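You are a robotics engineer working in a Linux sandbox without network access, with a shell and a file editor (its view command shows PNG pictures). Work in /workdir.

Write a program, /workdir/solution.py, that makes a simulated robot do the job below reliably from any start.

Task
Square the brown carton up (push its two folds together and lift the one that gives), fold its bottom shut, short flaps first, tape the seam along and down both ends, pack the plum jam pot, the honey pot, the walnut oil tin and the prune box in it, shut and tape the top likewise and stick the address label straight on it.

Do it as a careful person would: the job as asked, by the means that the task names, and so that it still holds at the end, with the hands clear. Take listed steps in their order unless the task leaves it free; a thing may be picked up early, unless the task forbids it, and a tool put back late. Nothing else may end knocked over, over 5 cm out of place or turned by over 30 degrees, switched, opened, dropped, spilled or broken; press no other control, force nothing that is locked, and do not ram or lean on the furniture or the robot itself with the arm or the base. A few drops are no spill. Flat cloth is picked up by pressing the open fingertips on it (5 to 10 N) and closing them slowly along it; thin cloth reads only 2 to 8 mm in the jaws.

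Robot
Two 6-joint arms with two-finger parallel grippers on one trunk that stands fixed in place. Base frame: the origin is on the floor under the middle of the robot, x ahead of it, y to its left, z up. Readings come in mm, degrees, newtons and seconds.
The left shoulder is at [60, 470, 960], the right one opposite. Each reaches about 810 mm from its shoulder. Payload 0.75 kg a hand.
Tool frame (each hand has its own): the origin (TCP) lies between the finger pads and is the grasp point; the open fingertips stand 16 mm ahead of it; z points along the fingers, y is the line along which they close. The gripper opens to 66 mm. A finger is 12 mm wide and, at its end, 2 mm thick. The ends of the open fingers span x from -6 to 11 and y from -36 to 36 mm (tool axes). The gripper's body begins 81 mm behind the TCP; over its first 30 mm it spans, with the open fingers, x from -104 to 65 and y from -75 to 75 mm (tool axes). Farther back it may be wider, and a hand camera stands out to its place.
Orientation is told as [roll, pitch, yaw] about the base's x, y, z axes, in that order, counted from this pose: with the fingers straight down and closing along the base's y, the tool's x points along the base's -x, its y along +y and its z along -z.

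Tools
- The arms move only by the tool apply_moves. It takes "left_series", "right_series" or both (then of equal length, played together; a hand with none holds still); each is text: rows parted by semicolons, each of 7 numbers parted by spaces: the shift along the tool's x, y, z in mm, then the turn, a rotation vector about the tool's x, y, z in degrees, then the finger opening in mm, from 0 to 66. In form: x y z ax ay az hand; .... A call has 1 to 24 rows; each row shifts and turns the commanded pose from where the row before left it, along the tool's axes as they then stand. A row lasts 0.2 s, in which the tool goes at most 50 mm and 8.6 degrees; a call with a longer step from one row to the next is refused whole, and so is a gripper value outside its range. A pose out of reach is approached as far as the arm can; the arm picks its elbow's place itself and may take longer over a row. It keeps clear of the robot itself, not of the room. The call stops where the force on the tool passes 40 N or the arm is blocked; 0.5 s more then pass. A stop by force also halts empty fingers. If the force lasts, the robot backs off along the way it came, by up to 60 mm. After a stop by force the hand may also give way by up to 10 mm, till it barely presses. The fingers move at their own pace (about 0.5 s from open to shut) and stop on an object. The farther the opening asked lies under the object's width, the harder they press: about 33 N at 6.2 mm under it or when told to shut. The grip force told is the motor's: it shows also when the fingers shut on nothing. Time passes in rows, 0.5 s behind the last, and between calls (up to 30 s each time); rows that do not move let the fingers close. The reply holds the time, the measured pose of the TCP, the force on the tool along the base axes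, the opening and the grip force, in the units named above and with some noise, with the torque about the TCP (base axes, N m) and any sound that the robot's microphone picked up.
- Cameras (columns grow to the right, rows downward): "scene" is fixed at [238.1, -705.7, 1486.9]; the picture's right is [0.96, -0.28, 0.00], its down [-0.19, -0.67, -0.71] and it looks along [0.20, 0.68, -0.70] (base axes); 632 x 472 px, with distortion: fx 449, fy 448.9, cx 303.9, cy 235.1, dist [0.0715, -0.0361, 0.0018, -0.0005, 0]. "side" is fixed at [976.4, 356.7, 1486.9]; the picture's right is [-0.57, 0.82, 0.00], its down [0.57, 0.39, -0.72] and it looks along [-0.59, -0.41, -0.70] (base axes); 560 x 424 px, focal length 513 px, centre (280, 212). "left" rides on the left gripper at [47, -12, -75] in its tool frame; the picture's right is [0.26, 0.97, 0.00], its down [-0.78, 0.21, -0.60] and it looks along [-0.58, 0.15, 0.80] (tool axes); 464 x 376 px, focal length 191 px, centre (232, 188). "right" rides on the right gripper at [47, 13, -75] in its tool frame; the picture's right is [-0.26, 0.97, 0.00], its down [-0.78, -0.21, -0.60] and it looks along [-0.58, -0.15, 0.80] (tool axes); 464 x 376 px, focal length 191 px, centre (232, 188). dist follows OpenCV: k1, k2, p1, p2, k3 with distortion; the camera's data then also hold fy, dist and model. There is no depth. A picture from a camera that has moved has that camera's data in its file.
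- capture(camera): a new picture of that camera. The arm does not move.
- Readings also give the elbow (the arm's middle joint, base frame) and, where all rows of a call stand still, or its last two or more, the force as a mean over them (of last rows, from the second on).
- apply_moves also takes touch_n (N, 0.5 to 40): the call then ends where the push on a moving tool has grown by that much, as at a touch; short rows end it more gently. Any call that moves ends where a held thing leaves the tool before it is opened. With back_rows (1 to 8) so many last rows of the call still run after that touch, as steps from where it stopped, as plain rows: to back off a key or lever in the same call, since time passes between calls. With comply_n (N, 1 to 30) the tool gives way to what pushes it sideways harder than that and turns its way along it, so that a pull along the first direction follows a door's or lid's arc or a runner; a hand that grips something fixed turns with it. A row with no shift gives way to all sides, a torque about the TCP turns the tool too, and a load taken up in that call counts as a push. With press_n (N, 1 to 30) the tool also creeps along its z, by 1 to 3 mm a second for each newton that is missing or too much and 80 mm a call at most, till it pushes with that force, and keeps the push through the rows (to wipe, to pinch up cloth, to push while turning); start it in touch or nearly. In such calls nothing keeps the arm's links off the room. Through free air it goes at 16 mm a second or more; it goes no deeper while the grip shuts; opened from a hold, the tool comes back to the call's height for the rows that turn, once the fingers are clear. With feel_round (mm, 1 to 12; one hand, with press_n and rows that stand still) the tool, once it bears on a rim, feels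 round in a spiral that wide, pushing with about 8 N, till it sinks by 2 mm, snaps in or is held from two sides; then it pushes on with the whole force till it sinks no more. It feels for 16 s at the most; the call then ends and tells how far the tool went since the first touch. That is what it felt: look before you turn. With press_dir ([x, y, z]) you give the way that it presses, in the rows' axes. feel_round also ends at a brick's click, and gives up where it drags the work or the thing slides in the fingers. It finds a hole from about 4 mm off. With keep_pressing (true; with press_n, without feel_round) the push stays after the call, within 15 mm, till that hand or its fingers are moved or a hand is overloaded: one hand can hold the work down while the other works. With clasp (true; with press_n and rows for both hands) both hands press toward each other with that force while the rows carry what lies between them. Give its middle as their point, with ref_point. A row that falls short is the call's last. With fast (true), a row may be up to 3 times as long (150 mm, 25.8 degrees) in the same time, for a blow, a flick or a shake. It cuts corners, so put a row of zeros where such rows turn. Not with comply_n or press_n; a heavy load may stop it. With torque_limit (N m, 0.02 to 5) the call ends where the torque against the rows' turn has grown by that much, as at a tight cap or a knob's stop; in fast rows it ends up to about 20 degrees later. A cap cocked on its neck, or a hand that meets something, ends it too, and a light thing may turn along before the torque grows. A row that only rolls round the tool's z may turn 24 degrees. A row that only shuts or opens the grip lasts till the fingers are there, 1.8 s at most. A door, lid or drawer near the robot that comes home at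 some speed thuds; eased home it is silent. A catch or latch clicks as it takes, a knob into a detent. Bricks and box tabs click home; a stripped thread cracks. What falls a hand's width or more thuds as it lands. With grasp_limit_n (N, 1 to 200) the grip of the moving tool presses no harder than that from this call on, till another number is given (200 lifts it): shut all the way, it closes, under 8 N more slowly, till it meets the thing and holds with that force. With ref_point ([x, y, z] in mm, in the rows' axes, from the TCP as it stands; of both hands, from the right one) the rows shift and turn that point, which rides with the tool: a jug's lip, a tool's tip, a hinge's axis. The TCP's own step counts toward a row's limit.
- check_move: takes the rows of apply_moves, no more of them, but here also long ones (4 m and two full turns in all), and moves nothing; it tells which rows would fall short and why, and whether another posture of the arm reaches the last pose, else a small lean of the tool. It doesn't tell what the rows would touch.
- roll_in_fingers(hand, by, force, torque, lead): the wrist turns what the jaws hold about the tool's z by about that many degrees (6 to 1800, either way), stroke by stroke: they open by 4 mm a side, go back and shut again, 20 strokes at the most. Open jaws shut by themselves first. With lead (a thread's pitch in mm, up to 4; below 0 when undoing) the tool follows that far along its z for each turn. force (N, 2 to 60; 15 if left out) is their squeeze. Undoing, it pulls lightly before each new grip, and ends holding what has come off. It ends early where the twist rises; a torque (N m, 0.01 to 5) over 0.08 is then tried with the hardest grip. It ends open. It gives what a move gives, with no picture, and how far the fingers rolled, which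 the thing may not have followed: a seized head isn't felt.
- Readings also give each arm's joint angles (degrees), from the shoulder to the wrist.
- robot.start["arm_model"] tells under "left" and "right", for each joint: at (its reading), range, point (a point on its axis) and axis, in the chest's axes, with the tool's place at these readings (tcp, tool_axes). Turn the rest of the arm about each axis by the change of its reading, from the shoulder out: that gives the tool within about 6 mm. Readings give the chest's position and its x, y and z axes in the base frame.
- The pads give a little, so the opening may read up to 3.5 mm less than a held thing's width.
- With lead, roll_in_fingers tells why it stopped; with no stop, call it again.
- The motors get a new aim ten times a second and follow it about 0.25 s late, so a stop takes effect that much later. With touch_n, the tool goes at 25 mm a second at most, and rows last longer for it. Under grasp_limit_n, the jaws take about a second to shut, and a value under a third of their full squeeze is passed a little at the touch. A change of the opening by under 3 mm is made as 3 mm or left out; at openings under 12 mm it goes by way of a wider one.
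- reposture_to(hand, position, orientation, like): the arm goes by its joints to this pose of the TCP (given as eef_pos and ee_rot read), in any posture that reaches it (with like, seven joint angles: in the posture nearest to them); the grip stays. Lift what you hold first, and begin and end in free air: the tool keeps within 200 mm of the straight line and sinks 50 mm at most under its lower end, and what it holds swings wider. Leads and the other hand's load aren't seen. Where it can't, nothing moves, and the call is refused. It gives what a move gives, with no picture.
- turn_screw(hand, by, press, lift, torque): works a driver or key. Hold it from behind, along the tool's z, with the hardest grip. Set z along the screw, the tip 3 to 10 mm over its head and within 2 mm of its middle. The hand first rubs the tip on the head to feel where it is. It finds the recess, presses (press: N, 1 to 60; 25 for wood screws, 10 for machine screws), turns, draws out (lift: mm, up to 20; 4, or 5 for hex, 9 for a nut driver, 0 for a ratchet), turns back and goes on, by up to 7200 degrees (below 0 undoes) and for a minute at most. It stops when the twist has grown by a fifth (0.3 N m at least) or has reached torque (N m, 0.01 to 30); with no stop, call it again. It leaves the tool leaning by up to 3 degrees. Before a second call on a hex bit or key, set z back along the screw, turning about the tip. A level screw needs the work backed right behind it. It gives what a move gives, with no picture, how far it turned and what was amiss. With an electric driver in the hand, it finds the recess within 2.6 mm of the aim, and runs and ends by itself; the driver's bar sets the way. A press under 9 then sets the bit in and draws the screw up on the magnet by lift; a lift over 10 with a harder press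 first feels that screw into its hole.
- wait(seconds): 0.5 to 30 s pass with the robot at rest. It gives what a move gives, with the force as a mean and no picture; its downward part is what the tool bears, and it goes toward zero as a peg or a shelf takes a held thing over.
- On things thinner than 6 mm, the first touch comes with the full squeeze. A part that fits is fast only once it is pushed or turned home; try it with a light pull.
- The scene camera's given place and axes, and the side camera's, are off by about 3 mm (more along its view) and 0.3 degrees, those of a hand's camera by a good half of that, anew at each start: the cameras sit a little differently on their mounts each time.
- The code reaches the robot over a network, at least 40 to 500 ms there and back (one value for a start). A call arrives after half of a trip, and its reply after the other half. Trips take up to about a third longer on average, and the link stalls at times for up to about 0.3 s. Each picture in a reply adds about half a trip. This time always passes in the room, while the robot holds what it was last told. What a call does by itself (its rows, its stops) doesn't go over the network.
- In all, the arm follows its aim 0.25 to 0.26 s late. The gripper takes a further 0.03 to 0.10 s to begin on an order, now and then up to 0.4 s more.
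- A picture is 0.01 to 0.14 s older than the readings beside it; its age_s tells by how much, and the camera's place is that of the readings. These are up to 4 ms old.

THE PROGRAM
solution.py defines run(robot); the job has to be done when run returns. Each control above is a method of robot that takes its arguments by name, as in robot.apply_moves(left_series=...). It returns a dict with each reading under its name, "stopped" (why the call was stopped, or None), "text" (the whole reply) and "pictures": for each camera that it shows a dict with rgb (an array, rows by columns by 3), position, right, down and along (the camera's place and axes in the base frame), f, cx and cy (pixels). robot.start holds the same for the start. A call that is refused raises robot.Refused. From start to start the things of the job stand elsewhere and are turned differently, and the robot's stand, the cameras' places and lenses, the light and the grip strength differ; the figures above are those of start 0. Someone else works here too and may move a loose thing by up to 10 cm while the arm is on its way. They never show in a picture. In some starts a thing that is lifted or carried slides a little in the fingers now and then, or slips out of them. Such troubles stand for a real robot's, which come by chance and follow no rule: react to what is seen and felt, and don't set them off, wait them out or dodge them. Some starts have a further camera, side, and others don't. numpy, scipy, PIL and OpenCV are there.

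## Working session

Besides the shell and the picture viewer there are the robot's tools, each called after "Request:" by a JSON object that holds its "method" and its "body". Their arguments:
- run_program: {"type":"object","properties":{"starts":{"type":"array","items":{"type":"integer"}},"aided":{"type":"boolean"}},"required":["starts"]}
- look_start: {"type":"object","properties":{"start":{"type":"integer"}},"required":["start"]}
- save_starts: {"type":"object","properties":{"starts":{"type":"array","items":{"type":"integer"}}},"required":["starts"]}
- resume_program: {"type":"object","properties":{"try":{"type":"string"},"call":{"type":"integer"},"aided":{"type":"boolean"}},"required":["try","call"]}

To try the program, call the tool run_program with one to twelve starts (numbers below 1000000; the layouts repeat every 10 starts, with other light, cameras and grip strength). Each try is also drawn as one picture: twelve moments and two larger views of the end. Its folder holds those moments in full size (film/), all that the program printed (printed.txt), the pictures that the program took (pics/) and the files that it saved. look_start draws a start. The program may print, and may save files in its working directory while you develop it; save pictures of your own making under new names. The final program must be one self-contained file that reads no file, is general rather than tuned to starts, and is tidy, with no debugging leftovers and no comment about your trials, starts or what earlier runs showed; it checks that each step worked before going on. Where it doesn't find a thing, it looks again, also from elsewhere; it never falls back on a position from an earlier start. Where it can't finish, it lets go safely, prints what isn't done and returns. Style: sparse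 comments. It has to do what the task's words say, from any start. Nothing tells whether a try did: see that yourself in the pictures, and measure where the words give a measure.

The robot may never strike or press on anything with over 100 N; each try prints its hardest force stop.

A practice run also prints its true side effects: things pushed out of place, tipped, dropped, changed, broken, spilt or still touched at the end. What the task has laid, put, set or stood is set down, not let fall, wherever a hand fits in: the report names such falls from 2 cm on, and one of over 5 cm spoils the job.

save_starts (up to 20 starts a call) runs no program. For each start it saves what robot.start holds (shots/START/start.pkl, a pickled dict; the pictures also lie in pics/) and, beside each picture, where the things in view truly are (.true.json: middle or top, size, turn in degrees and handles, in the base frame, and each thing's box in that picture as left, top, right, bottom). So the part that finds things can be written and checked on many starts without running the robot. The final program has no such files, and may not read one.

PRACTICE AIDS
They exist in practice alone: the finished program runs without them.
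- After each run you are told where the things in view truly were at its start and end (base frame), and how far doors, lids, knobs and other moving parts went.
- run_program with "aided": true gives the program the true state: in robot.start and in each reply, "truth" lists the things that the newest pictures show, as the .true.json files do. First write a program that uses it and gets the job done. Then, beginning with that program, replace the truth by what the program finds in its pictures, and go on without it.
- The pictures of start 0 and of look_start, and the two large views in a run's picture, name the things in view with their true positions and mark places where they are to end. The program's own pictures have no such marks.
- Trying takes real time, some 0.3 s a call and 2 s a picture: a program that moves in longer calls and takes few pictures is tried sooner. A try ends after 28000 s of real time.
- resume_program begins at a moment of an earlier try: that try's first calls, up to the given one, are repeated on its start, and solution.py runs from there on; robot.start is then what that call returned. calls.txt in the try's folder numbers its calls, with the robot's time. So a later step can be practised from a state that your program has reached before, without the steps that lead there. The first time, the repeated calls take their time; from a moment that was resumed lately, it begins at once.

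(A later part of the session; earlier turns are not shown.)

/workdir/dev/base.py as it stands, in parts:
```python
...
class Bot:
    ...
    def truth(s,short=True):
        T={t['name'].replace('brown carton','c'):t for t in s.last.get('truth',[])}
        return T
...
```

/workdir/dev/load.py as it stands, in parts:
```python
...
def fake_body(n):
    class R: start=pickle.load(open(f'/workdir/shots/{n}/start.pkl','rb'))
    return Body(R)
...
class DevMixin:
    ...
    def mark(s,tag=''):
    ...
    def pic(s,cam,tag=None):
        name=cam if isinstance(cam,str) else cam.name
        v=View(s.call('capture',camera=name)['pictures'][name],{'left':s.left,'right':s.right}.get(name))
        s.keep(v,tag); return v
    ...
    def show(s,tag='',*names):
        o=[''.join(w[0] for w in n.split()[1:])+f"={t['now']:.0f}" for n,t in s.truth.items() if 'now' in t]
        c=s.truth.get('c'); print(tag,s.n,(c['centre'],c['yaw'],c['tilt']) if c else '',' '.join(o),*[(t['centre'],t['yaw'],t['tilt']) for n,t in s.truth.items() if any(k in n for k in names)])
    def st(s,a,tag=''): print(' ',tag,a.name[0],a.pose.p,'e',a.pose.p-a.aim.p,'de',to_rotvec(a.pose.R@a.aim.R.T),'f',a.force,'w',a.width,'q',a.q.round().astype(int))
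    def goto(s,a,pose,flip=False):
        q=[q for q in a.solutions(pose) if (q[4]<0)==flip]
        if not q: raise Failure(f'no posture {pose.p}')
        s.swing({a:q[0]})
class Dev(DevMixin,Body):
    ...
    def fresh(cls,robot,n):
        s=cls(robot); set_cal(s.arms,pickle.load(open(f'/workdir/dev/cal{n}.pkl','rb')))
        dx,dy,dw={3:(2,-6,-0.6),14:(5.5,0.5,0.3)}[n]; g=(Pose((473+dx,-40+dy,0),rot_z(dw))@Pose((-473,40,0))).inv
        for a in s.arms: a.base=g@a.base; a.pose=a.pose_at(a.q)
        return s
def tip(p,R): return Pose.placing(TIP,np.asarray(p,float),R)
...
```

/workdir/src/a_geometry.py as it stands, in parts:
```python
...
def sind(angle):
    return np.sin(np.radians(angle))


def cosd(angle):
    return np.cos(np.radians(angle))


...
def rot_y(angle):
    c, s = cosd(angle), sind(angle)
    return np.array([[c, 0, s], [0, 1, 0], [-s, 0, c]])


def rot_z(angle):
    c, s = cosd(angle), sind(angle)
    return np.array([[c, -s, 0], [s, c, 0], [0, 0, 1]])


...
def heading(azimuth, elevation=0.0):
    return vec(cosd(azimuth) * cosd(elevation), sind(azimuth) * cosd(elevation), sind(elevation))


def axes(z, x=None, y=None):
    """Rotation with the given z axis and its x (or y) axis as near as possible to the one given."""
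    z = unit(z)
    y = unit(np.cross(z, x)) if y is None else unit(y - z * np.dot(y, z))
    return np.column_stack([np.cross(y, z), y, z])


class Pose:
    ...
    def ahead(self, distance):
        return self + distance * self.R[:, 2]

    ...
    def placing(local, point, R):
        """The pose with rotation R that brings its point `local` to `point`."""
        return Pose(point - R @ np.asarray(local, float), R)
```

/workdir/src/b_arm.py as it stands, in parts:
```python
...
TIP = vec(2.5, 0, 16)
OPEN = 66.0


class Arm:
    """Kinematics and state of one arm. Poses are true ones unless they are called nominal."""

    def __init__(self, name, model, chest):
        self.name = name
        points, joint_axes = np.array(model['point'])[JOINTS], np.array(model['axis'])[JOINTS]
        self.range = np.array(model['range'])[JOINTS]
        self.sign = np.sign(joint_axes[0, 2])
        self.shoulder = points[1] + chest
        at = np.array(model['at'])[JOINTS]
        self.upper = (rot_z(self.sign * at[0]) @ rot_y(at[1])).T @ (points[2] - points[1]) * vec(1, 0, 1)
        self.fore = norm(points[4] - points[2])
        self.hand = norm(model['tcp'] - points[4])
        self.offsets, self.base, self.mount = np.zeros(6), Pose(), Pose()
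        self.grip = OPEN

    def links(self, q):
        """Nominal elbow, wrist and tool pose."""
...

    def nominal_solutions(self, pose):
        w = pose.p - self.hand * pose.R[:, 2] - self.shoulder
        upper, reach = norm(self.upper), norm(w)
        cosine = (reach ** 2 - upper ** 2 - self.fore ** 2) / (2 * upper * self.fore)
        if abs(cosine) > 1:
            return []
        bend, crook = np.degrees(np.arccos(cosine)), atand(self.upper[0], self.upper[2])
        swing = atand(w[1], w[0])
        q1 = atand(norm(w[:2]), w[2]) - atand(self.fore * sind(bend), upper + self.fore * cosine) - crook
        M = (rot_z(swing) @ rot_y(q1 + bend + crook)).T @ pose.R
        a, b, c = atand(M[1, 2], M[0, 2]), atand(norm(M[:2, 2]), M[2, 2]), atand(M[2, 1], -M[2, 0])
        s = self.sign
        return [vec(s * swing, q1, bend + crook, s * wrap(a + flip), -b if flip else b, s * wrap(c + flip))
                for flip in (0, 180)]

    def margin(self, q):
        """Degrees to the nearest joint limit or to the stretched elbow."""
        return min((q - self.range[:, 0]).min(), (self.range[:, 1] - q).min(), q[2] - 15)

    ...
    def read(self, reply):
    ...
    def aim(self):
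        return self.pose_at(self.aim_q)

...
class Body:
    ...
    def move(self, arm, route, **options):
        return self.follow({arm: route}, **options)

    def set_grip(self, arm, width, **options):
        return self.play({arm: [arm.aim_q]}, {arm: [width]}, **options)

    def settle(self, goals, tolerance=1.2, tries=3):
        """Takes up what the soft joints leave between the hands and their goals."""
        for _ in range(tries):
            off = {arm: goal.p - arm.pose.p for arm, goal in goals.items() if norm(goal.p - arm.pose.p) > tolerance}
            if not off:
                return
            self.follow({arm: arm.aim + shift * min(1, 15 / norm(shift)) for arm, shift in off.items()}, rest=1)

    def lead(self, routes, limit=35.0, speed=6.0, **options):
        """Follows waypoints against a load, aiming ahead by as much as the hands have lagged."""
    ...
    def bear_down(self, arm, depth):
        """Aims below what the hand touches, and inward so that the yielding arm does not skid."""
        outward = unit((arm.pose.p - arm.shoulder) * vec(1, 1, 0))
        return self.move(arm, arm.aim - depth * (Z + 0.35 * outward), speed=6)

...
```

```bash
cd /workdir; cat src/c_camera.py dev/load.py dev/dry.py; cat solution.py
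```

```text
class View:
    """A picture with its lens and place. The place of a hand's picture follows the arm's calibration."""

    def __init__(self, picture, arm=None):
        self.rgb, self.arm = np.ascontiguousarray(picture['rgb'][:, :, :3], np.uint8), arm
        self.lens = np.array([[picture['f'], 0, picture['cx']], [0, picture.get('fy', picture['f']), picture['cy']], [0, 0, 1]])
        self.dist = np.array(picture.get('dist', np.zeros(5)), float)
        self.told = Pose(picture['position'], axes(picture['along'], x=picture['right']))
        if arm:
            self.q, self.on_tool = arm.q.copy(), arm.reading.inv @ self.told
        self.locate()

    def locate(self):
        self.pose = self.arm.pose_at(self.q) @ self.arm.mount @ self.on_tool if self.arm else self.told

    def project(self, points):
        """Pixels of points; those behind the camera or far off its axis land outside the picture."""
        local = self.pose.inv @ points
        depth = local[..., 2]
        seen = depth > (0.3 if self.arm else 0.6) * norm(local)
        x, y = (local[..., k] / np.where(seen, depth, 1) for k in (0, 1))
        if self.dist.any():
            k1, k2, p1, p2, k3 = self.dist
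            r2 = x * x + y * y
            gain = 1 + r2 * (k1 + r2 * (k2 + r2 * k3))
            x, y = x * gain + 2 * p1 * x * y + p2 * (r2 + 2 * x * x), y * gain + p1 * (r2 + 2 * y * y) + 2 * p2 * x * y
        pixels = np.stack([x, y], -1) * self.lens.diagonal()[:2] + self.lens[:2, 2]
        return np.where(seen[..., None], pixels, -1000.0)

    def sample(self, image, points):
        """Values of a picture-sized image at a two-dimensional grid of points; zero outside."""
        pixels = self.project(points).astype(np.float32)
        return cv2.remap(image, pixels[..., 0], pixels[..., 1], cv2.INTER_LINEAR)


def finger_mask(views):
    """The pixels of a hand's camera that its own open fingers leave free."""
    dark = np.percentile([view.rgb.max(2) for view in views], 80, axis=0)
    dark = dark < 0.5 * np.percentile(dark, 80)
    return 1 - cv2.dilate(dark.astype(np.uint8), np.ones((7, 7)))


def features(view, free):
    """SIFT features of the picture as if it looked straight down: rays (camera axes), descriptors, angles."""
    focal, half = 240, 400
    down = lambda u, v: np.stack([(half - v) / focal, (half - u) / focal, -np.ones_like(u, float)], -1)
    points = view.pose.p + down(*np.meshgrid(np.arange(2 * half), np.arange(2 * half)))
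    grey = (255 * (cv2.cvtColor(view.rgb, cv2.COLOR_RGB2GRAY) / 255) ** 0.7).astype(np.uint8)
    mask = cv2.erode(view.sample(free, points), np.ones((7, 7)))
    keys, words = cv2.SIFT_create(1500, contrastThreshold=0.012).detectAndCompute(view.sample(grey, points), mask)
    if len(keys) < 2:
        return np.zeros((2, 3)) + Z, np.zeros((2, 128), np.float32), np.zeros(2)
    rays = unit(down(*(np.array([key.pt for key in keys]).T - 0.25)))
    return rays @ view.pose.R, np.sqrt(words / words.sum(1, keepdims=True)), np.array([key.angle for key in keys], np.float32)


def match_views(views, found):
    """Index pairs of views and the rays of the features that they share."""
    matches = []
    for i, j in itertools.combinations(range(len(views)), 2):
        (rays_i, words_i, angles_i), (rays_j, words_j, angles_j) = found[i], found[j]
        baseline = views[j].pose.p - views[i].pose.p
        if norm(baseline) < 30:
            continue
        likeness = words_i @ words_j.T
        likeness[np.abs(np.abs(angles_i[:, None] - angles_j) - 180) < 155] = 0
        rows, best = np.arange(len(rays_i)), likeness.argmax(1)
        top, mutual = likeness[rows, best], likeness.argmax(0)[best] == rows
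        likeness[rows, best] = 0
        normals = unit(np.cross(baseline, rays_i @ views[i].pose.R.T))
        off_plane = np.abs((normals * (rays_j[best] @ views[j].pose.R.T)).sum(1))
        good = mutual & (1 - top < 0.56 * (1 - likeness.max(1))) & (off_plane < 0.25)
        if good.sum() >= 6:
            matches.append(np.c_[np.tile([i, j], (good.sum(), 1)), rays_i[good], rays_j[best[good]]])
    if not matches:
        raise Failure('the hand cameras show nothing to calibrate the arms on')
    matches = np.vstack(matches)
    return matches[:, 0].astype(int), matches[:, 1].astype(int), matches[:, 2:5], matches[:, 5:]


class Calibration:
    """Joint offsets, arm bases and camera mounts from features that the hands' pictures share."""
    SPREAD = np.tile([1, 0.6, 0.6, 4, 4, 5, 4, 4, 4, 0.3, 0.3, 0.3, 1.5, 1.5, 1.5, 0.2, 0.2, 0.2], 2)

    def __init__(self, arms, views):
        self.arms, self.views = arms, views
        for arm in arms:
            arm.free = finger_mask([view for view in views if view.arm is arm])
        self.i, self.j, self.rays_i, self.rays_j = match_views(views, [features(view, view.arm.free) for view in views])

    def apply(self, values):
        for arm, own in zip(self.arms, values.reshape(2, 18)):
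            arm.offsets, arm.mount = own[:6], Pose.small(own[12:])
            arm.base = Pose(arm.shoulder) @ Pose.small(own[6:12]) @ Pose(-arm.shoulder)
        for view in self.views:
            view.locate()
        return np.array([view.pose.p for view in self.views]), np.array([view.pose.R for view in self.views])

    def rays(self, values):
        places, turns = self.apply(values)
        a, b = np.einsum('nij,nj->ni', turns[self.i], self.rays_i), np.einsum('nij,nj->ni', turns[self.j], self.rays_j)
        return places[self.i], places[self.j] - places[self.i], a, b

    def errors(self, values):
        _, baseline, a, b = self.rays(values)
        return (baseline * np.cross(a, b)).sum(1) / np.hypot(norm(np.cross(baseline, a)), norm(np.cross(baseline, b)))

    def solve(self):
        values = np.zeros(36)
        for scale in (0.08, 0.05, 0.03, 0.02, 0.012, 0.008, 0.005, 0.003, 0.002, 0.002, 0.002, 0.002):
            errors = self.errors(values)
            slopes = np.column_stack([(self.errors(values + 0.01 * step) - errors) / 0.01 for step in np.eye(36)])
            weights = 1 / (1 + (errors / scale) ** 2) ** 2 / max(2 * scale, 0.004) ** 2
            normal = (slopes.T * weights) @ slopes + np.diag(self.SPREAD ** -2.0)
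            values = values - np.linalg.solve(normal, (slopes.T * weights) @ errors + values / self.SPREAD ** 2)
        self.values, self.good = values, np.abs(self.errors(values)) < 0.003
        self.covariance = np.linalg.inv(normal)
        return self.good.mean()

    def points(self):
        place, baseline, a, b = self.rays(self.values)
        normal = np.cross(a, b)
        depth = (np.cross(baseline, b) * normal).sum(1) / (normal * normal).sum(1)
        return (place + a * depth[:, None])[self.good & (depth > 0) & (norm(normal) > 0.15)]
import glob as _g
for _f in sorted(_g.glob('/workdir/src/*.py')): exec(compile(open(_f).read(),_f,'exec'))
import pickle,os,json,time
np.set_printoptions(precision=1,suppress=True,linewidth=200)
def fake_body(n):
    class R: start=pickle.load(open(f'/workdir/shots/{n}/start.pkl','rb'))
    return Body(R)
def set_cal(arms,values):
    for arm,own in zip(arms,values.reshape(2,18)):
        arm.offsets, arm.mount = own[:6], Pose.small(own[12:]); arm.base = Pose(arm.shoulder) @ Pose.small(own[6:12]) @ Pose(-arm.shoulder); arm.pose=arm.pose_at(arm.q)
def ortho(v,z,x0,x1,y0,y1,s,grid=50):
    xs=np.arange(x1,x0,-1/s); ys=np.arange(y1,y0,-1/s)
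    P=np.stack([*np.meshgrid(xs,ys,indexing='ij'),np.full((len(xs),len(ys)),z)],-1); uv=v.project(P).astype(np.float32)
    im=cv2.remap(v.rgb[:,:,::-1].copy(),uv[...,0],uv[...,1],cv2.INTER_CUBIC)
    if grid:
        for x in range(int(np.ceil(x0/grid)*grid),int(x1),grid):
            cv2.line(im,(0,int((x1-x)*s)),(im.shape[1],int((x1-x)*s)),(255,255,0),1); cv2.putText(im,str(x),(2,int((x1-x)*s)-2),0,0.4,(255,255,255))
        for y in range(int(np.ceil(y0/grid)*grid),int(y1),grid):
            cv2.line(im,(int((y1-y)*s),0),(int((y1-y)*s),im.shape[0]),(255,255,0),1); cv2.putText(im,str(y),(int((y1-y)*s)+2,12),0,0.4,(255,255,255))
    return im
def tile(ims,cols,path='/workdir/tmp/a.png',scale=1):
    h=max(i.shape[0] for i in ims); w=max(i.shape[1] for i in ims)
    ims=[cv2.copyMakeBorder(i,0,h-i.shape[0],0,w-i.shape[1],0) for i in ims]; ims+=[np.zeros_like(ims[0])]*(-len(ims)%cols)
    im=np.vstack([np.hstack(ims[i:i+cols]) for i in range(0,len(ims),cols)])
    cv2.imwrite(path,cv2.resize(im,None,fx=scale,fy=scale,interpolation=cv2.INTER_AREA if scale<1 else cv2.INTER_CUBIC))
def load_view(path):
    d=pickle.load(open(path,'rb')); v=View.__new__(View); v.__dict__.update(d); v.pose=Pose(*d['pose']); v.arm=d['arm']; return v
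class DevMixin:
    """call counting, marks, truth, saved views"""
    n=0; truth={}
    def call(s,control,**k):
        r=super().call(control,**k); s.n+=1; s.last=r; s.last_control=control
        if r.get('truth'): s.truth={t['name'].replace('brown carton','c'):t for t in r['truth']}
        if control!='capture':
            extra=[l for l in r['text'].split('\n') if l.strip() and not l.startswith(('t:','left_','right_','chest')) and 'joints allow' not in l and 'stops so far' not in l]
            if extra or r.get('stopped'): print('  >>',s.n,r.get('stopped'),[e[:150] for e in extra])
        return r
    def mark(s,tag=''):
        if s.last_control=='capture': s.call('wait',seconds=0.5)
        def flat(o):
            if isinstance(o,Pose): return ('#P',o.p,o.R)
            if isinstance(o,Arm): return ('#A',o.name)
            if isinstance(o,dict): return {flat(k):flat(v) for k,v in o.items()}
            if isinstance(o,list): return [flat(v) for v in o]
            if type(o).__name__ in globals() and hasattr(o,'__dict__') and not isinstance(o,type): return ('#O',type(o).__name__,flat(o.__dict__))
            if isinstance(o,tuple): return ('#T',[flat(v) for v in o])
            return o
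        st=flat({k:v for k,v in s.__dict__.items() if k not in('robot','last','arms','left','right')}); arms=[flat(a.__dict__) for a in s.arms]
        pickle.dump((st,arms),open(f'state_{s.n}.pkl','wb')); print('MARK',tag,s.n)
    @classmethod
    def resume(cls,robot,run,n):
        s=cls.__new__(cls); st,arms=pickle.load(open(f'/workdir/runs/{run}/state_{n}.pkl','rb'))
        s.arms=[Arm.__new__(Arm),Arm.__new__(Arm)]; s.left,s.right=s.arms
        def un(o):
            if isinstance(o,tuple):
                if o[0]=='#P': return Pose(o[1],o[2])
                if o[0]=='#A': return s.arms[o[1]=='right']
                if o[0]=='#T': return tuple(un(v) for v in o[1])
                if o[0]=='#O': x=globals()[o[1]].__new__(globals()[o[1]]); x.__dict__.update(un(o[2])); return x
            if isinstance(o,dict): return {un(k):un(v) for k,v in o.items()}
            if isinstance(o,list): return [un(v) for v in o]
            return o
        for a,d in zip(s.arms,arms): a.__dict__.update(un(d))
        s.__dict__.update(un(st)); s.robot=robot
        if robot is not None: s.last=robot.start
        return s
    def pic(s,cam,tag=None):
        name=cam if isinstance(cam,str) else cam.name
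        v=View(s.call('capture',camera=name)['pictures'][name],{'left':s.left,'right':s.right}.get(name))
        s.keep(v,tag); return v
    def keep(s,v,tag=None):
        pickle.dump(dict(rgb=v.rgb,lens=v.lens,dist=v.dist,pose=(v.pose.p,v.pose.R),arm=v.arm and v.arm.name,truth=s.truth,tools=[(a.pose.p,a.pose.R,a.width) for a in s.arms]),open(f'v{s.n:04d}{"_"+tag if tag else ""}.pkl','wb'))
    def show(s,tag='',*names):
        o=[''.join(w[0] for w in n.split()[1:])+f"={t['now']:.0f}" for n,t in s.truth.items() if 'now' in t]
        c=s.truth.get('c'); print(tag,s.n,(c['centre'],c['yaw'],c['tilt']) if c else '',' '.join(o),*[(t['centre'],t['yaw'],t['tilt']) for n,t in s.truth.items() if any(k in n for k in names)])
    def st(s,a,tag=''): print(' ',tag,a.name[0],a.pose.p,'e',a.pose.p-a.aim.p,'de',to_rotvec(a.pose.R@a.aim.R.T),'f',a.force,'w',a.width,'q',a.q.round().astype(int))
    def goto(s,a,pose,flip=False):
        q=[q for q in a.solutions(pose) if (q[4]<0)==flip]
        if not q: raise Failure(f'no posture {pose.p}')
        s.swing({a:q[0]})
class Dev(DevMixin,Body):
    @classmethod
    def fresh(cls,robot,n):
        s=cls(robot); set_cal(s.arms,pickle.load(open(f'/workdir/dev/cal{n}.pkl','rb')))
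        dx,dy,dw={3:(2,-6,-0.6),14:(5.5,0.5,0.3)}[n]; g=(Pose((473+dx,-40+dy,0),rot_z(dw))@Pose((-473,40,0))).inv
        for a in s.arms: a.base=g@a.base; a.pose=a.pose_at(a.q)
        return s
def tip(p,R): return Pose.placing(TIP,np.asarray(p,float),R)
def cam_aim(a,pos,target,down):
    cam=Pose(vec(47,-12,-75),axes(vec(-.58,.15,.8),x=vec(.26,.97,0))) if a.name=='left' else Pose(vec(47,13,-75),axes(vec(-.58,-.15,.8),x=vec(-.26,.97,0)))
    return Pose(pos,axes(np.asarray(target,float)-pos,y=np.asarray(down,float)))@cam.inv
def gunpose(p,az,beta):
    t=heading(az); return Pose(p,np.column_stack([cosd(beta)*t+sind(beta)*Z,-sind(beta)*t+cosd(beta)*Z,np.cross(t,Z)]))
def look_pose(a,pos,target,down=Z,off=18):
    P=cam_aim(a,pos,target,down); right=unit(np.cross(down,np.asarray(target,float)-pos))
    return P.turned(-off*right,np.asarray(pos,float))
# kinematic dry run of solution.py: python dev/dry.py [start]
import sys,os,runpy
exec(open('/workdir/dev/load.py').read())
class Fake:
    class Refused(Exception): pass
    def __init__(s,n):
        s.start=pickle.load(open(f'/workdir/shots/{n}/start.pkl','rb')); s.truth=json.load(open(f'/workdir/shots/{n}/pics/000_scene.true.json'))['things']
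    def reply(s,**k):
        b=sys._getframe(2).f_locals['self']; r=dict(stopped=None,text='',t=0,truth=s.truth)
        for a in b.arms:
            P=a.nominal(a.aim_q); r.update({a.name+'_eef_pos':P.p,a.name+'_ee_rot':Rotation.from_matrix(P.R@DOWN).as_euler('xyz',degrees=True),a.name+'_joint angles':np.insert(a.aim_q,2,0),a.name+'_contact_force':[0,0,0],a.name+'_grip_width':a.grip})
        return r
    def apply_moves(s,**k):
        for key,v in k.items():
            if key.endswith('series'):
                for row in v.split(';'):
                    x=np.array(row.split(),float); assert norm(x[:3])<=50 and norm(x[3:6])<=8.6,(key,x)
        return s.reply()
    def wait(s,**k): return s.reply()
    def reposture_to(s,**k):
        b=sys._getframe(1).f_locals['self']; a=[a for a in b.arms if a.name==k['hand']][0]; a.aim_q=np.delete(k['like'],2); return s.reply()
    def capture(s,camera): return dict(pictures={camera:s.start['pictures'].get(camera,s.start['pictures']['scene'])},truth=s.truth)
os.makedirs('/workdir/tmp/dry',exist_ok=True); os.chdir('/workdir/tmp/dry')
import io,contextlib
with contextlib.redirect_stdout(io.StringIO() if '-v' not in sys.argv else sys.stdout) as o:
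    runpy.run_path('/workdir/solution.py')['run'](Fake(int(sys.argv[1]) if len(sys.argv)>1 else 3))
print('dry ok')
exec(open('/workdir/dev/load.py').read())
def run(robot):
    b=Dev.fresh(robot,3); L=b.left; R=b.right
    def snap(t,cam='side'): b.pic(cam); b.show(t)
    RL=axes(heading(-70,-55),x=-X); hold=vec(478,-45,752)
    RS=axes(heading(0,-38),x=Y)
    def low(g): return vec(2.5,-g/2-1,16)
    def sp(x,z,y=-90,g=66): return Pose.placing(low(g),vec(x,y,z),RS)
    b.goto(R,sp(320,860)); b.goto(L,tip(hold+80*Z,RL)); b.move(L,(tip(hold+15*Z,RL),0)); b.move(L,tip(hold-2*Z,RL),speed=5); b.bear_down(L,28); b.st(L); print(L.pose@TIP); snap('hold')
    b.move(R,sp(330,760),speed=15); b.move(R,sp(335,744),speed=5,rest=1); b.settle({R:sp(335,744)}); print(R.pose@low(66))
    b.move(R,R.aim+18*X,speed=4,rest=2); print(R.pose@low(66)); snap('under',R)
    def arc(a,r=65,g=66,y=-90): return sp(422.5-r*cosd(a),748+r*sind(a),y,g)
    b.lead({R:[arc(a) for a in (4,10,20,30,40,50)]}); print(R.pose@low(66),R.force); b.st(R); snap('a50',R)
    b.move(R,(R.aim+arc(50,g=30).p-arc(50).p,30),speed=8)
    b.lead({R:[arc(a,62,30) for a in (52,62,72,82,92,100)]}); print(R.pose@low(30),R.force); b.st(R); snap('a100',R)
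    b.move(R,R.aim-70*X,speed=10,rest=2); snap('released'); b.move(R,R.aim+vec(0,-150,80))
    b.move(L,tip(hold+100*Z+50*Y,RL)); snap('free'); b.mark('turned')
```

```bash
cd /workdir; ls runs; ls runs/020_start3; cat runs/020_start3/printed.txt | cut -c1-220; cat shots/3/pics/000_scene.true.json | head -c 3500
```

```text
002_start3
003_start3
004_start3
005_start3
006_start3
007_start3
008_start1
009_start1
010_start1
011_start3
012_start14
012_start3
013_start3
014_start3
015_start3
016_start3
017_start3
018_start3
019_start3
020_start3
calls.txt
film
film.png
pics
printed.txt
solution.py
state_35.pkl
v0007.pkl
v0014.pkl
v0021.pkl
v0029.pkl
v0031.pkl
v0034.pkl
   l [481.  -39.3 765.9] e [  9.9 -10.7  30.4] de [-2.1 -1.8  0.2] f [ 2.9 -1.5 19.9] w 0.0 q [47 59 59 25 32 29]
[482.1 -48.6 752.7]
hold 7 ([477.0, 31.0, 742.0], -90.0, 0) bw=178 lw=2 ftf=0 rw=2 btf=0 fbf=0 bbf=0 ltf=0 lbf=0
[335.9 -88.4 744.4]
[353.1 -91.6 743.3]
under 14 ([477.0, 31.0, 742.0], -90.0, 0) bbf=0 rbf=-0 bw=178 lw=2 ftf=0 rw=2 btf=0 fbf=0 ltf=0
[378.6 -90.6 798.5] [ -4.3   0.3 -11.3]
   r [387.9 -91.6 835. ] e [-13.1  -0.4 -17.8] de [-2.1  1.4  0.8] f [ -4.3   0.3 -11.3] w 66.0 q [  66   33  104  -73   47 -149]
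a50 21 ([479.0, 31.0, 742.0], -90.0, 0) bbf=-46 bw=178 lw=2 rbf=-0 ftf=0 rw=2 btf=0 fbf=0 ltf=0
[434.2 -89.9 809.4] [-5.  -7.7  3.7]
   r [431.4 -92.5 831.9] e [-0.8  0.2  3.3] de [ 0.2  0.  -0.3] f [-5.  -7.7  3.7] w 29.9 q [  61   36  100  -77   44 -148]
a100 29 ([480.0, 31.0, 742.0], -90.0, 0) bbf=-28 bw=178 lw=2 ftf=0 rbf=-0 rw=2 btf=0 fbf=0 ltf=0
released 31 ([480.0, 31.0, 742.0], -90.0, 0) bbf=-28 bw=178 rbf=-0 lw=2 ftf=0 rw=2 btf=0 fbf=0 ltf=0
free 34 ([467.0, 53.0, 742.0], -91.0, 0) lw=2 ftf=0 ltf=0 bw=178 fbf=0 lbf=0 bbf=-28 btf=0
MARK turned 35
{"time_s": 0.0, "things": [{"name": "brown carton", "centre": [473.0, 35.0, 742.0], "size": [220.0, 101.0, 4.0], "yaw": -90.0, "tilt": 0, "foot_top_z": [740.0, 743.0]}, {"name": "plum jam pot", "centre": [407.0, 255.0, 771.0], "size": [52.0, 52.0, 62.0], "yaw": -152.0, "tilt": 0, "foot_top_z": [740.0, 802.0], "box": [163, 172, 185, 206]}, {"name": "brown carton inside", "top": [428.0, 35.0, 818.0], "size": [208.0, 138.0], "yaw": -90.0}, {"name": "honey pot", "centre": [384.0, 364.0, 771.0], "size": [52.0, 52.0, 62.0], "yaw": 133.0, "tilt": 0, "foot_top_z": [740.0, 802.0]}, {"name": "walnut oil tin", "centre": [505.0, 248.0, 770.0], "size": [40.0, 70.0, 60.0], "yaw": 145.0, "tilt": 0, "foot_top_z": [740.0, 800.0], "box": [198, 157, 221, 193]}, {"name": "prune box", "centre": [498.0, 345.0, 760.0], "size": [45.0, 85.0, 40.0], "yaw": 54.0, "tilt": 0, "foot_top_z": [740.0, 780.0], "box": [170, 146, 209, 169]}, {"name": "address label", "centre": [410.0, -340.0, 815.0], "size": [76.0, 114.0, 0.0], "yaw": -90.0, "tilt": 0, "foot_top_z": [814.0, 816.0], "box": [283, 343, 368, 421]}, {"name": "brown carton back bottom flap", "centre": [384.0, -115.0, 751.0], "handles": [[354.0, -151.0, 751.0]], "moves": "turns", "axis": [0.0, -1.0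, 0.0], "pivot": [422.0, -115.0, 751.0], "now": 0.0, "shut_open": [90.0, 0.0], "box": [201, 264, 291, 364]}, {"name": "brown carton left bottom flap", "centre": [388.0, 70.0, 748.0], "handles": [[358.0, 46.0, 749.0]], "moves": "turns", "axis": [0.0, -1.0, 0.03], "pivot": [426.0, 70.0, 748.0], "now": 0.0, "shut_open": [90.0, 0.0], "box": [172, 222, 234, 279]}, {"name": "brown carton right bottom flap", "centre": [388.0, -150.0, 744.0], "handles": [[358.0, -126.0, 744.0]], "moves": "turns", "axis": [0.0, 1.0, -0.03], "pivot": [426.0, -150.0, 744.0], "now": -0.0, "shut_open": [90.0, 0.0], "box": [258, 342, 291, 363]}, {"name": "brown carton front bottom flap", "centre": [384.0, 35.0, 742.0], "handles": [[354.0, 71.0, 742.0]], "moves": "turns", "axis": [0.0, 1.0, 0.0], "pivot": [422.0, 35.0, 742.0], "now": 0.0, "shut_open": [90.0, 0.0], "box": [170, 238, 233, 307]}, {"name": "brown carton left wall", "centre": [473.0, 70.0, 748.0], "moves": "turns", "axis": [-1.0, 0.0, 0.0], "pivot": [473.0, -5.0, 749.0], "now": 2.0, "shut_open": [90.0, 0.0], "box": [202, 204, 272, 263]}, {"name": "brown carton back wall", "centre": [473.0, -115.0, 751.0], "moves": "turns", "axis": [-1.0, 0.0, 0.0], "pivot": [473.0, -225.0, 749.0], "now": 178.0, "shut_open": [90.0, 0.0], "box": [233, 242, 336, 343]}, {"name": "brown carton right wall", "centre": [473.0, -150.0, 744.0], "moves": "turns", "axis": [-1.0, 0.0, 0.0], "pivot": [473.0, -75.0, 743.0], "now": 2.0, "shut_open": [90.0, 0.0], "box": [294, 316, 334, 342]}, {"name": "brown carton left top flap", "centre": [558.0, 70.0, 748.0], "handles": [[588.0, 70.0, 748.0]], "moves": "turns", "axis": [0.0, 1.0, -0.03], "pivot": [520.0, 70.0, 748.0], "now": 0.0, "shut_open": [90.0, 0.0], "box": [239, 192, 300, 242]}, {"name": "red tape gun", "centre": [677.0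, 211.0, 769.0], "size": [307.0, 125.0, 58.0], "yaw": -90.0, "tilt": 0, "foot_top_z": [740.0, 798.0], "handles": [[660.0, 305.0, 769.0]], "box": [238, 123, 311, 209]}]}
```

View /workdir/start0/pics/000_scene.png

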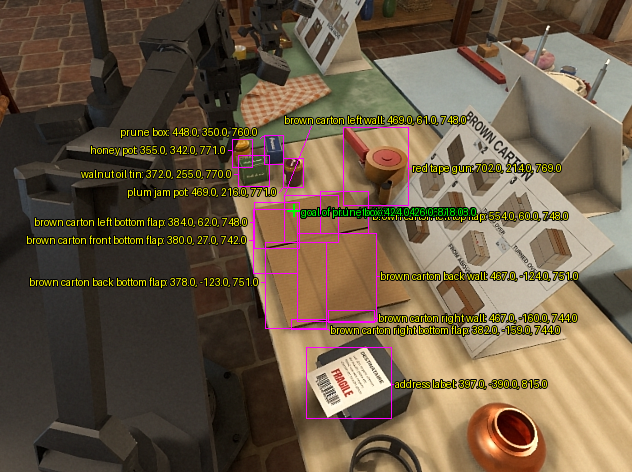

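```bash
cd /workdir; grep -n "def hand_local" -A28 dev/base.py; cat dev/mont.py
```

```text
172:def hand_local(name,g):
173-    s=-1 if name=='left' else 1
174-    P=[_box((-25,25),(-75,75),(-100,-74)),_box((-40,22),(-22,22),(-200,-100),20),_box((-110,-55),(-30,30),(-140,-95)),_box((38,62),(s*12-12,s*12+12),(-90,-66))]
175-    for sg in (-1,1):
176-        for z in (16,5,-6,-17,-28,-39,-50,-62):
177-            k=min(1,(16-z)/62); 
178-            P.append(_box((-5-25*k,9+21*k),sorted([sg*(g/2+5*k),sg*(g/2+2+min(24,(16-z)*0.45))]),(z,z)))
179-    return np.vstack(P)
180-def hand_pts(name,p,R,g): return hand_local(name,g)@R.T+p
181-def box_dist(P,c,size,yaw):
182-    Q=np.abs((P-c)@rot(Z,yaw))-np.asarray(size)/2
183-    return np.linalg.norm(np.maximum(Q,0),axis=1)+np.minimum(Q.max(1),0)
184-def tip(p,Rm,g=None): return (np.asarray(p,float)-16*Rm[:,2],Rm,g)
185-def settle(b,L=None,R=None,n=2,tol=1.5):
186-    for _ in range(n):
187-        k={}
188-        for key,a,t in (('L',b.L,L),('R',b.Rr,R)):
189-            if t is not None and np.linalg.norm(t[0]-a.p)>tol: k[key]=(a.cp+(t[0]-a.p),None)
190-        if not k: break
191-        b.go(**k,hold=1)
192-def at(p,Rm,local,g=None): return (np.asarray(p,float)-Rm@np.asarray(local,float),Rm,g)
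193-def best_q(a,p,R,seeds=None):
194-    out=[]
195-    az=np.degrees(np.arctan2(p[1]-a.kin.pt[1][1],p[0]-60))*a.kin.ax[0][2]
196-    for s in seeds or [a.q,[az,20,100,0,50,0],[az,20,100,0,-50,0],[az,20,100,90,60,-90],[az,20,100,-90,60,90],[az,20,100,-90,-60,90],[az,20,100,90,-60,-90],[az,20,100,0,50,150],[az,20,100,0,50,-150]]:
197-        q,e=a.kin.ik(p,R,s)
198-        if e<1: out.append((np.abs(q-a.q).sum(),q))
199-    return min(out,key=lambda t:t[0])[1] if out else None
import sys,glob,cv2,numpy as np,os
# mont.py run cols scale [filters]
run=glob.glob(f'/workdir/runs/{sys.argv[1]}*')[0]; cols=int(sys.argv[2]); sc=float(sys.argv[3]); flt=sys.argv[4:]
fs=[f for f in sorted(glob.glob(run+'/pics/*.png'),key=lambda f:int(os.path.basename(f).split('_')[0])) if not os.path.basename(f).startswith('000')]
crop=None; rng=None
for a in list(flt):
    if a.startswith('crop='): crop=[int(x) for x in a[5:].split(',')]; flt.remove(a)
    if a.startswith('n='): rng=[int(x) for x in a[2:].split('-')]; flt.remove(a)
if flt: fs=[f for f in fs if any(k in os.path.basename(f) for k in flt)]
if rng: fs=[f for f in fs if rng[0]<=int(os.path.basename(f).split('_')[0])<=rng[1]]
ims=[]
for f in fs:
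    i=cv2.imread(f)
    if crop: i=i[crop[1]:crop[3],crop[0]:crop[2]]
    i=cv2.resize(i,None,fx=sc,fy=sc,interpolation=cv2.INTER_CUBIC if sc>1 else cv2.INTER_AREA)
    cv2.putText(i,os.path.basename(f)[:-4],(4,16),0,0.5,(0,255,255),1); ims.append(i)
h=max(i.shape[0] for i in ims); w=max(i.shape[1] for i in ims)
ims=[cv2.copyMakeBorder(i,0,h-i.shape[0],0,w-i.shape[1],0) for i in ims]
while len(ims)%cols: ims.append(np.zeros_like(ims[0]))
cv2.imwrite('/workdir/tmp/a.png',np.vstack([np.hstack(ims[i:i+cols]) for i in range(0,len(ims),cols)]))
print(len(fs))
```

View /workdir/runs/020_start3/film.png

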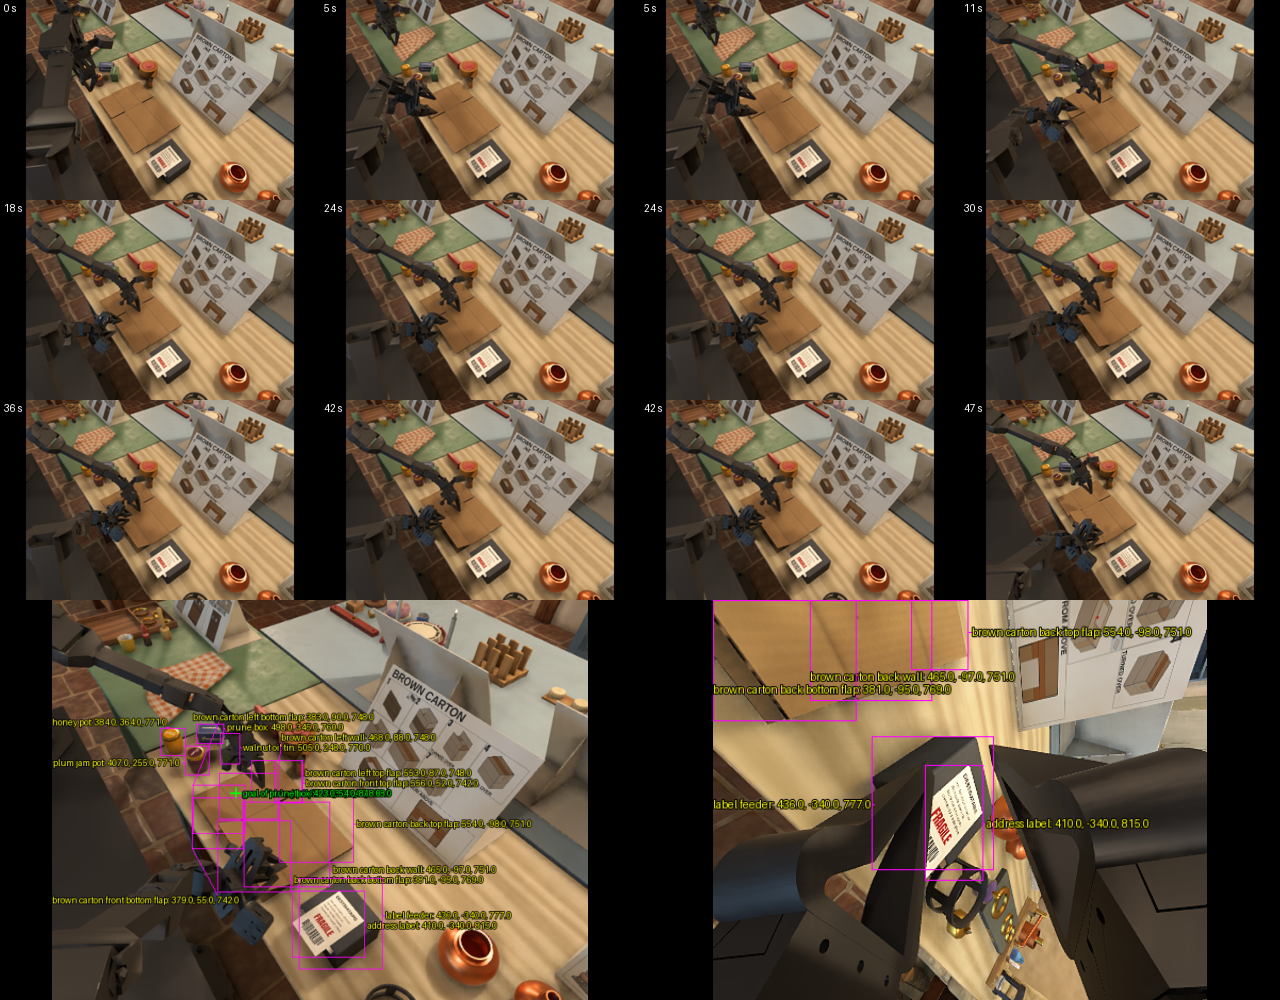

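```bash
cd /workdir; python - <<'E'
s=open('src/b_arm.py').read()
s=s.replace('''OPEN = 66.0

''','''OPEN = 66.0


def block(*spans, step=20):
    """Points spread through a box."""
    ticks = [np.linspace(low, high, int(np.ceil(abs(high - low) / step)) + 1) for low, high in spans]
    return np.stack(np.meshgrid(*ticks, indexing='ij'), -1).reshape(-1, 3)


PALM = np.vstack([block((-25, 25), (-75, 75), (-100, -74), step=26), block((-40, 22), (-22, 22), (-200, -100), step=33),
                  block((-110, -55), (-30, 30), (-140, -95), step=30), block((38, 62), (-24, 24), (-90, -66), step=24)])
FINGER = np.vstack([block((-5 - 25 * k, 9 + 21 * k), (5 * k, 2 + 24 * k), (z, z), step=30)
                    for z in np.arange(16, -66, -10) for k in [min(1, (16 - z) / 60)]])


def hand_points(grip):
    finger = FINGER + Y * grip / 2
    return np.vstack([PALM, finger, finger * vec(1, -1, 1)])

''')
s=s.replace('''    def nominal_solutions(self, pose):''','''    def shell(self, q, grip):
        """Balls that stand for the hand and the arm's links: centres and radii."""
        elbow, wrist, tool = self.links(q + self.offsets)
        hand = tool @ hand_points(grip)
        links = np.vstack([np.linspace(self.shoulder, elbow, 8), np.linspace(elbow, wrist, 10)])
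        return self.base @ np.vstack([hand, links]), np.r_[np.zeros(len(hand)), np.full(len(links), 40.0)]

    def nominal_solutions(self, pose):''')
open('src/b_arm.py','w').write(s)
s=open('dev/dry.py').read()
s=s.replace("        return r\n    def apply_moves","""        from scipy.spatial.distance import cdist
        (A,ra),(B,rb)=[a.shell(a.aim_q,a.grip) for a in b.arms]; d=(cdist(A,B)-ra[:,None]-rb).min()
        low=[(P[:len(PALM),2]-740).min() for P in (A,B)]; mg=[a.margin(a.aim_q) for a in b.arms]
        if d<25 or min(low)<12 or min(mg)<6 or min(abs(a.aim_q[4]) for a in b.arms)<8: print('call',b.n+1,'gap %.0f'%d,'palm',np.round(low),'margin',np.round(mg),'q4',[round(a.aim_q[4]) for a in b.arms],file=sys.stderr)
        return r
    def apply_moves""")
open('dev/dry.py','w').write(s)
E
cat > solution.py <<'E'
exec(open('/workdir/dev/load.py').read())
def run(robot):
    b=Dev.fresh(robot,3); L=b.left; R=b.right
    def snap(t,cam='side'): b.pic(cam); b.show(t)
    RL=axes(heading(-70,-55),x=-X); hold=vec(478,-45,752)
    def RS(f,a=0): return rot_y(f)@rot_z(a)@axes(X,x=Y)
    def low(g): return vec(2.5,-g/2-1,16)
    def sp(x,z,y=-100,g=66): return Pose.placing(low(g),vec(x,y,z),RS(38))
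    b.goto(R,sp(320,860)); b.goto(L,tip(hold+80*Z,RL)); b.move(L,(tip(hold+15*Z,RL),0)); b.move(L,tip(hold-2*Z,RL),speed=5); b.bear_down(L,28); snap('hold')
    b.move(R,sp(330,760),speed=15); b.move(R,sp(335,744),speed=5,rest=1); b.settle({R:sp(335,744)}); print(R.pose@low(66))
    b.move(R,R.aim+20*X,speed=4,rest=2); print(R.pose@low(66))
    cx=b.truth['c']['centre'][0]-50.5; dy=b.truth['c']['centre'][1]-35
    def arc(a,r,g=66,y=-100,f=38,t=0): return Pose.placing(low(g),vec(cx-r*cosd(a),y+dy,748+r*sind(a)),RS(f,t))
    b.lead({R:[arc(4,68),arc(10,65),arc(20,58),arc(30,52),arc(38,48),arc(42,46,f=42),arc(45,46,f=45,y=-130,t=12),arc(45,46,f=45,y=-160,t=25),arc(45,46,f=45,y=-160,t=25)]}); print(R.pose@low(66),R.force); b.st(R); snap('a45',R)
    P=R.aim
    b.move(R,[(P@Pose((0,-k*8,0)),66-16*k) for k in (1,2,3)]+[(P@Pose((0,-31,0)),0)],speed=4,rest=3); b.st(R); snap('grip',R); b.mark('grip')
    def flap(a,th=2,r=44): return tip(vec(cx-r*cosd(a),-160+dy+150*(1-cosd(th)),746+150*sind(th)+r*sind(a)),RS(a,25))
    b.lead({R:[flap(a) for a in (50,60,70,78,78)]}); b.st(R); snap('a78')
    b.lead({R:[flap(a) for a in (65,50,50)]}); b.st(R); snap('a50')
    b.move(L,tip(hold+100*Z,RL),speed=15); snap('unheld'); b.mark('unheld')
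    RP=axes(heading(-8,-35),x=-Z); pin=vec(cx-42,-30+dy,744)
    RP=axes(heading(-8,-35),x=-Z)
    b.move(L,tip(pin+vec(-40,90,150),axes(heading(-40,-45),x=-X))); b.move(L,tip(pin+vec(-70,30,70),RP)); b.move(L,tip(pin+vec(-40,0,25),RP),speed=15);  b.move(L,tip(pin+vec(0,0,6),RP),speed=8); b.settle({L:tip(pin+vec(0,0,6),RP)}); b.move(L,L.aim-8*Z,speed=4); b.bear_down(L,28); print(L.pose@TIP); b.st(L); snap('pin'); b.mark('pin')
    b.lead({R:[flap(50,t) for t in (6,12,20,30,40,50)]}); b.st(R); snap('t50')
    b.lead({R:[flap(50,t) for t in (60,70,80,90,100,110,116,116)]}); b.st(R); print(L.pose@TIP); snap('t116')
    b.lead({R:[flap(50,t) for t in (105,95,90,90)]}); b.st(R); snap('t90'); b.mark('t90')
    b.set_grip(R,40); b.move(R,R.aim.ahead(-60),speed=10); b.move(L,tip(pin+20*Z,RP),speed=10); b.move(L,tip(pin+vec(-70,30,70),RP)); snap('free'); b.mark('free')
E
python dev/dry.py
```

```text
call 6 gap 103 palm [ 11. 143.] margin [10. 26.] q4 [32, 54]
call 8 gap 74 palm [11. 43.] margin [10. 35.] q4 [32, 49]
call 9 gap 74 palm [11. 27.] margin [10. 32.] q4 [32, 48]
call 10 gap 58 palm [11. 27.] margin [10. 31.] q4 [32, 47]
call 11 gap 57 palm [11. 36.] margin [10. 33.] q4 [32, 47]
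call 12 gap 52 palm [11. 42.] margin [10. 34.] q4 [32, 47]
call 13 gap 45 palm [11. 51.] margin [10. 34.] q4 [32, 47]
call 14 gap 40 palm [11. 57.] margin [10. 35.] q4 [32, 46]
call 15 gap 38 palm [11. 61.] margin [10. 35.] q4 [32, 46]
call 16 gap 36 palm [11. 69.] margin [10. 29.] q4 [32, 43]
call 17 gap 68 palm [11. 70.] margin [10. 43.] q4 [32, 27]
call 18 gap 100 palm [11. 61.] margin [10. 17.] q4 [32, 25]
call 19 gap 100 palm [11. 61.] margin [10. 17.] q4 [32, 25]
call 21 gap 117 palm [11. 39.] margin [10. 18.] q4 [32, 31]
call 23 gap 117 palm [11. 39.] margin [10. 18.] q4 [32, 31]
call 24 gap 114 palm [11. 50.] margin [10. 15.] q4 [32, 22]
Traceback (most recent call last):
  File "/workdir/dev/dry.py", line 30, in <module>
    runpy.run_path('/workdir/solution.py')['run'](Fake(int(sys.argv[1]) if len(sys.argv)>1 else 3))
    ~~~~~~~~~~~~~~~~~~~~~~~~~~~~~~~~~~~~~~~~~~~~~^^^^^^^^^^^^^^^^^^^^^^^^^^^^^^^^^^^^^^^^^^^^^^^^^^
  File "/workdir/solution.py", line 18, in run
    b.lead({R:[flap(a) for a in (50,60,70,78,78)]}); b.st(R); snap('a78')
    ~~~~~~^^^^^^^^^^^^^^^^^^^^^^^^^^^^^^^^^^^^^^^^^
  File "/workdir/src/b_arm.py", line 201, in lead
    if not self.follow({arm: goal + lag[arm] for arm, goal in zip(routes, goals)}, speed=speed, **options):
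           ~~~~~~~~~~~^^^^^^^^^^^^^^^^^^^^^^^^^^^^^^^^^^^^^^^^^^^^^^^^^^^^^^^^^^^^^^^^^^^^^^^^^^^^^^^^^^^^
  File "/workdir/src/b_arm.py", line 174, in follow
    raise Failure(f'the {arm.name} hand cannot reach {np.round(goal.p)}')
<run_path>.Failure: the right hand cannot reach [ 394. -169.  801.]
```

```bash
cd /workdir; sed -i 's/t=12/t=3/; s/t=25/t=6/g; s/RS(a,25)/RS(a,6)/' solution.py; sed -i 's/min(low)<12/min(low)<8/' dev/dry.py; python dev/dry.py 2>&1 | tail -30
```

```text
call 25 gap 88 palm [11. 87.] margin [10.  4.] q4 [32, 23]
Traceback (most recent call last):
  File "/workdir/dev/dry.py", line 30, in <module>
    runpy.run_path('/workdir/solution.py')['run'](Fake(int(sys.argv[1]) if len(sys.argv)>1 else 3))
    ~~~~~~~~~~~~~~~~~~~~~~~~~~~~~~~~~~~~~~~~~~~~~^^^^^^^^^^^^^^^^^^^^^^^^^^^^^^^^^^^^^^^^^^^^^^^^^^
  File "/workdir/solution.py", line 18, in run
    b.lead({R:[flap(a) for a in (50,60,70,78,78)]}); b.st(R); snap('a78')
    ~~~~~~^^^^^^^^^^^^^^^^^^^^^^^^^^^^^^^^^^^^^^^^^
  File "/workdir/src/b_arm.py", line 201, in lead
    if not self.follow({arm: goal + lag[arm] for arm, goal in zip(routes, goals)}, speed=speed, **options):
           ~~~~~~~~~~~^^^^^^^^^^^^^^^^^^^^^^^^^^^^^^^^^^^^^^^^^^^^^^^^^^^^^^^^^^^^^^^^^^^^^^^^^^^^^^^^^^^^
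  File "/workdir/src/b_arm.py", line 174, in follow
    raise Failure(f'the {arm.name} hand cannot reach {np.round(goal.p)}')
<run_path>.Failure: the right hand cannot reach [ 402. -164.  807.]
```

```bash
cd /workdir; sed -i 's/b.goto(R,sp(320,860))/b.goto(R,sp(320,860),True)/' solution.py; python dev/dry.py 2>&1 | tail -30; python -c "
exec(open('/workdir/dev/load.py').read())
b=fake_body(3); print(b.left.range, b.right.range)"
```

```text
call 28 gap 76 palm [ 11. 123.] margin [10.  1.] q4 [32, -37]
call 40 gap 19 palm [ 8. 63.] margin [14. 44.] q4 [52, -29]
call 41 gap 25 palm [ 0. 63.] margin [13. 44.] q4 [52, -29]
call 42 gap 53 palm [-28.  63.] margin [11. 44.] q4 [51, -29]
call 44 gap 53 palm [-28.  63.] margin [11. 44.] q4 [51, -29]
call 45 gap 60 palm [-28.  74.] margin [11. 46.] q4 [51, -29]
call 46 gap 59 palm [-28.  89.] margin [11. 48.] q4 [51, -30]
call 47 gap 56 palm [-28. 109.] margin [11. 50.] q4 [51, -31]
call 48 gap 49 palm [-28. 133.] margin [11. 53.] q4 [51, -33]
call 49 gap 47 palm [-28. 154.] margin [11. 52.] q4 [51, -37]
call 50 gap 54 palm [-28. 173.] margin [11. 47.] q4 [51, -40]
call 52 gap 56 palm [-28. 188.] margin [11. 43.] q4 [51, -44]
call 53 gap 57 palm [-28. 199.] margin [11. 41.] q4 [51, -48]
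call 54 gap 60 palm [-28. 206.] margin [11. 39.] q4 [51, -51]
call 55 gap 59 palm [-28. 208.] margin [11. 37.] q4 [51, -54]
call 56 gap 60 palm [-28. 206.] margin [11. 36.] q4 [51, -57]
call 57 gap 55 palm [-28. 199.] margin [11. 32.] q4 [51, -60]
call 58 gap 50 palm [-28. 193.] margin [11. 28.] q4 [51, -61]
call 59 gap 50 palm [-28. 193.] margin [11. 28.] q4 [51, -61]
call 61 gap 57 palm [-28. 203.] margin [11. 34.] q4 [51, -58]
call 62 gap 59 palm [-28. 207.] margin [11. 37.] q4 [51, -56]
call 63 gap 59 palm [-28. 208.] margin [11. 37.] q4 [51, -54]
call 64 gap 59 palm [-28. 208.] margin [11. 37.] q4 [51, -54]
call 66 gap 59 palm [-28. 208.] margin [11. 37.] q4 [51, -54]
call 67 gap 48 palm [-28. 208.] margin [11. 37.] q4 [51, -54]
call 68 gap 71 palm [-28. 254.] margin [11. 36.] q4 [51, -60]
call 69 gap 25 palm [ 22. 254.] margin [16. 36.] q4 [52, -60]
call 70 gap 8 palm [ 72. 254.] margin [30. 36.] q4 [57, -60]
call 72 gap 8 palm [ 72. 254.] margin [30. 36.] q4 [57, -60]
dry ok
[[-175.  175.]
 [-104.   70.]
 [   2.  178.]
 [-175.  175.]
 [-105.  126.]
 [-175.  175.]] [[-175.  175.]
 [-104.   70.]
 [   2.  178.]
 [-175.  175.]
 [-105.  126.]
 [-175.  175.]]
```

```bash
cd /workdir; python - <<'E'
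s=open('solution.py').read()
s=s.replace("    RP=axes(heading(-8,-35),x=-Z); pin=vec(cx-42,-30+dy,744)\n    RP=axes(heading(-8,-35),x=-Z)\n","    RP=axes(heading(-8,-38),x=-Z); pin=vec(cx-46,-30+dy,744)\n")
s=s.replace("(50,60,70,78,78)","(50,60,70,76,76)").replace("b.move(L,tip(pin+vec(-70,30,70),RP)); snap('free')","b.move(L,tip(pin+vec(-60,10,30),RP)); snap('free')").replace("b.move(L,tip(pin+vec(-70,30,70),RP)); b.move(L,tip(pin+vec(-40,0,25)","b.move(L,tip(pin+vec(-70,50,70),RP)); b.move(L,tip(pin+vec(-40,10,25)")
open('solution.py','w').write(s)
E
python dev/dry.py 2>&1 | grep -v "palm \[ *-"
```

```text
call 27 gap 77 palm [ 11. 120.] margin [10.  4.] q4 [32, -35]
call 28 gap 77 palm [ 11. 120.] margin [10.  4.] q4 [32, -35]
call 40 gap 17 palm [14. 63.] margin [15. 44.] q4 [51, -29]
call 41 gap 23 palm [ 6. 63.] margin [14. 44.] q4 [50, -29]
call 69 gap 19 palm [ 28. 254.] margin [17. 36.] q4 [51, -60]
dry ok
```

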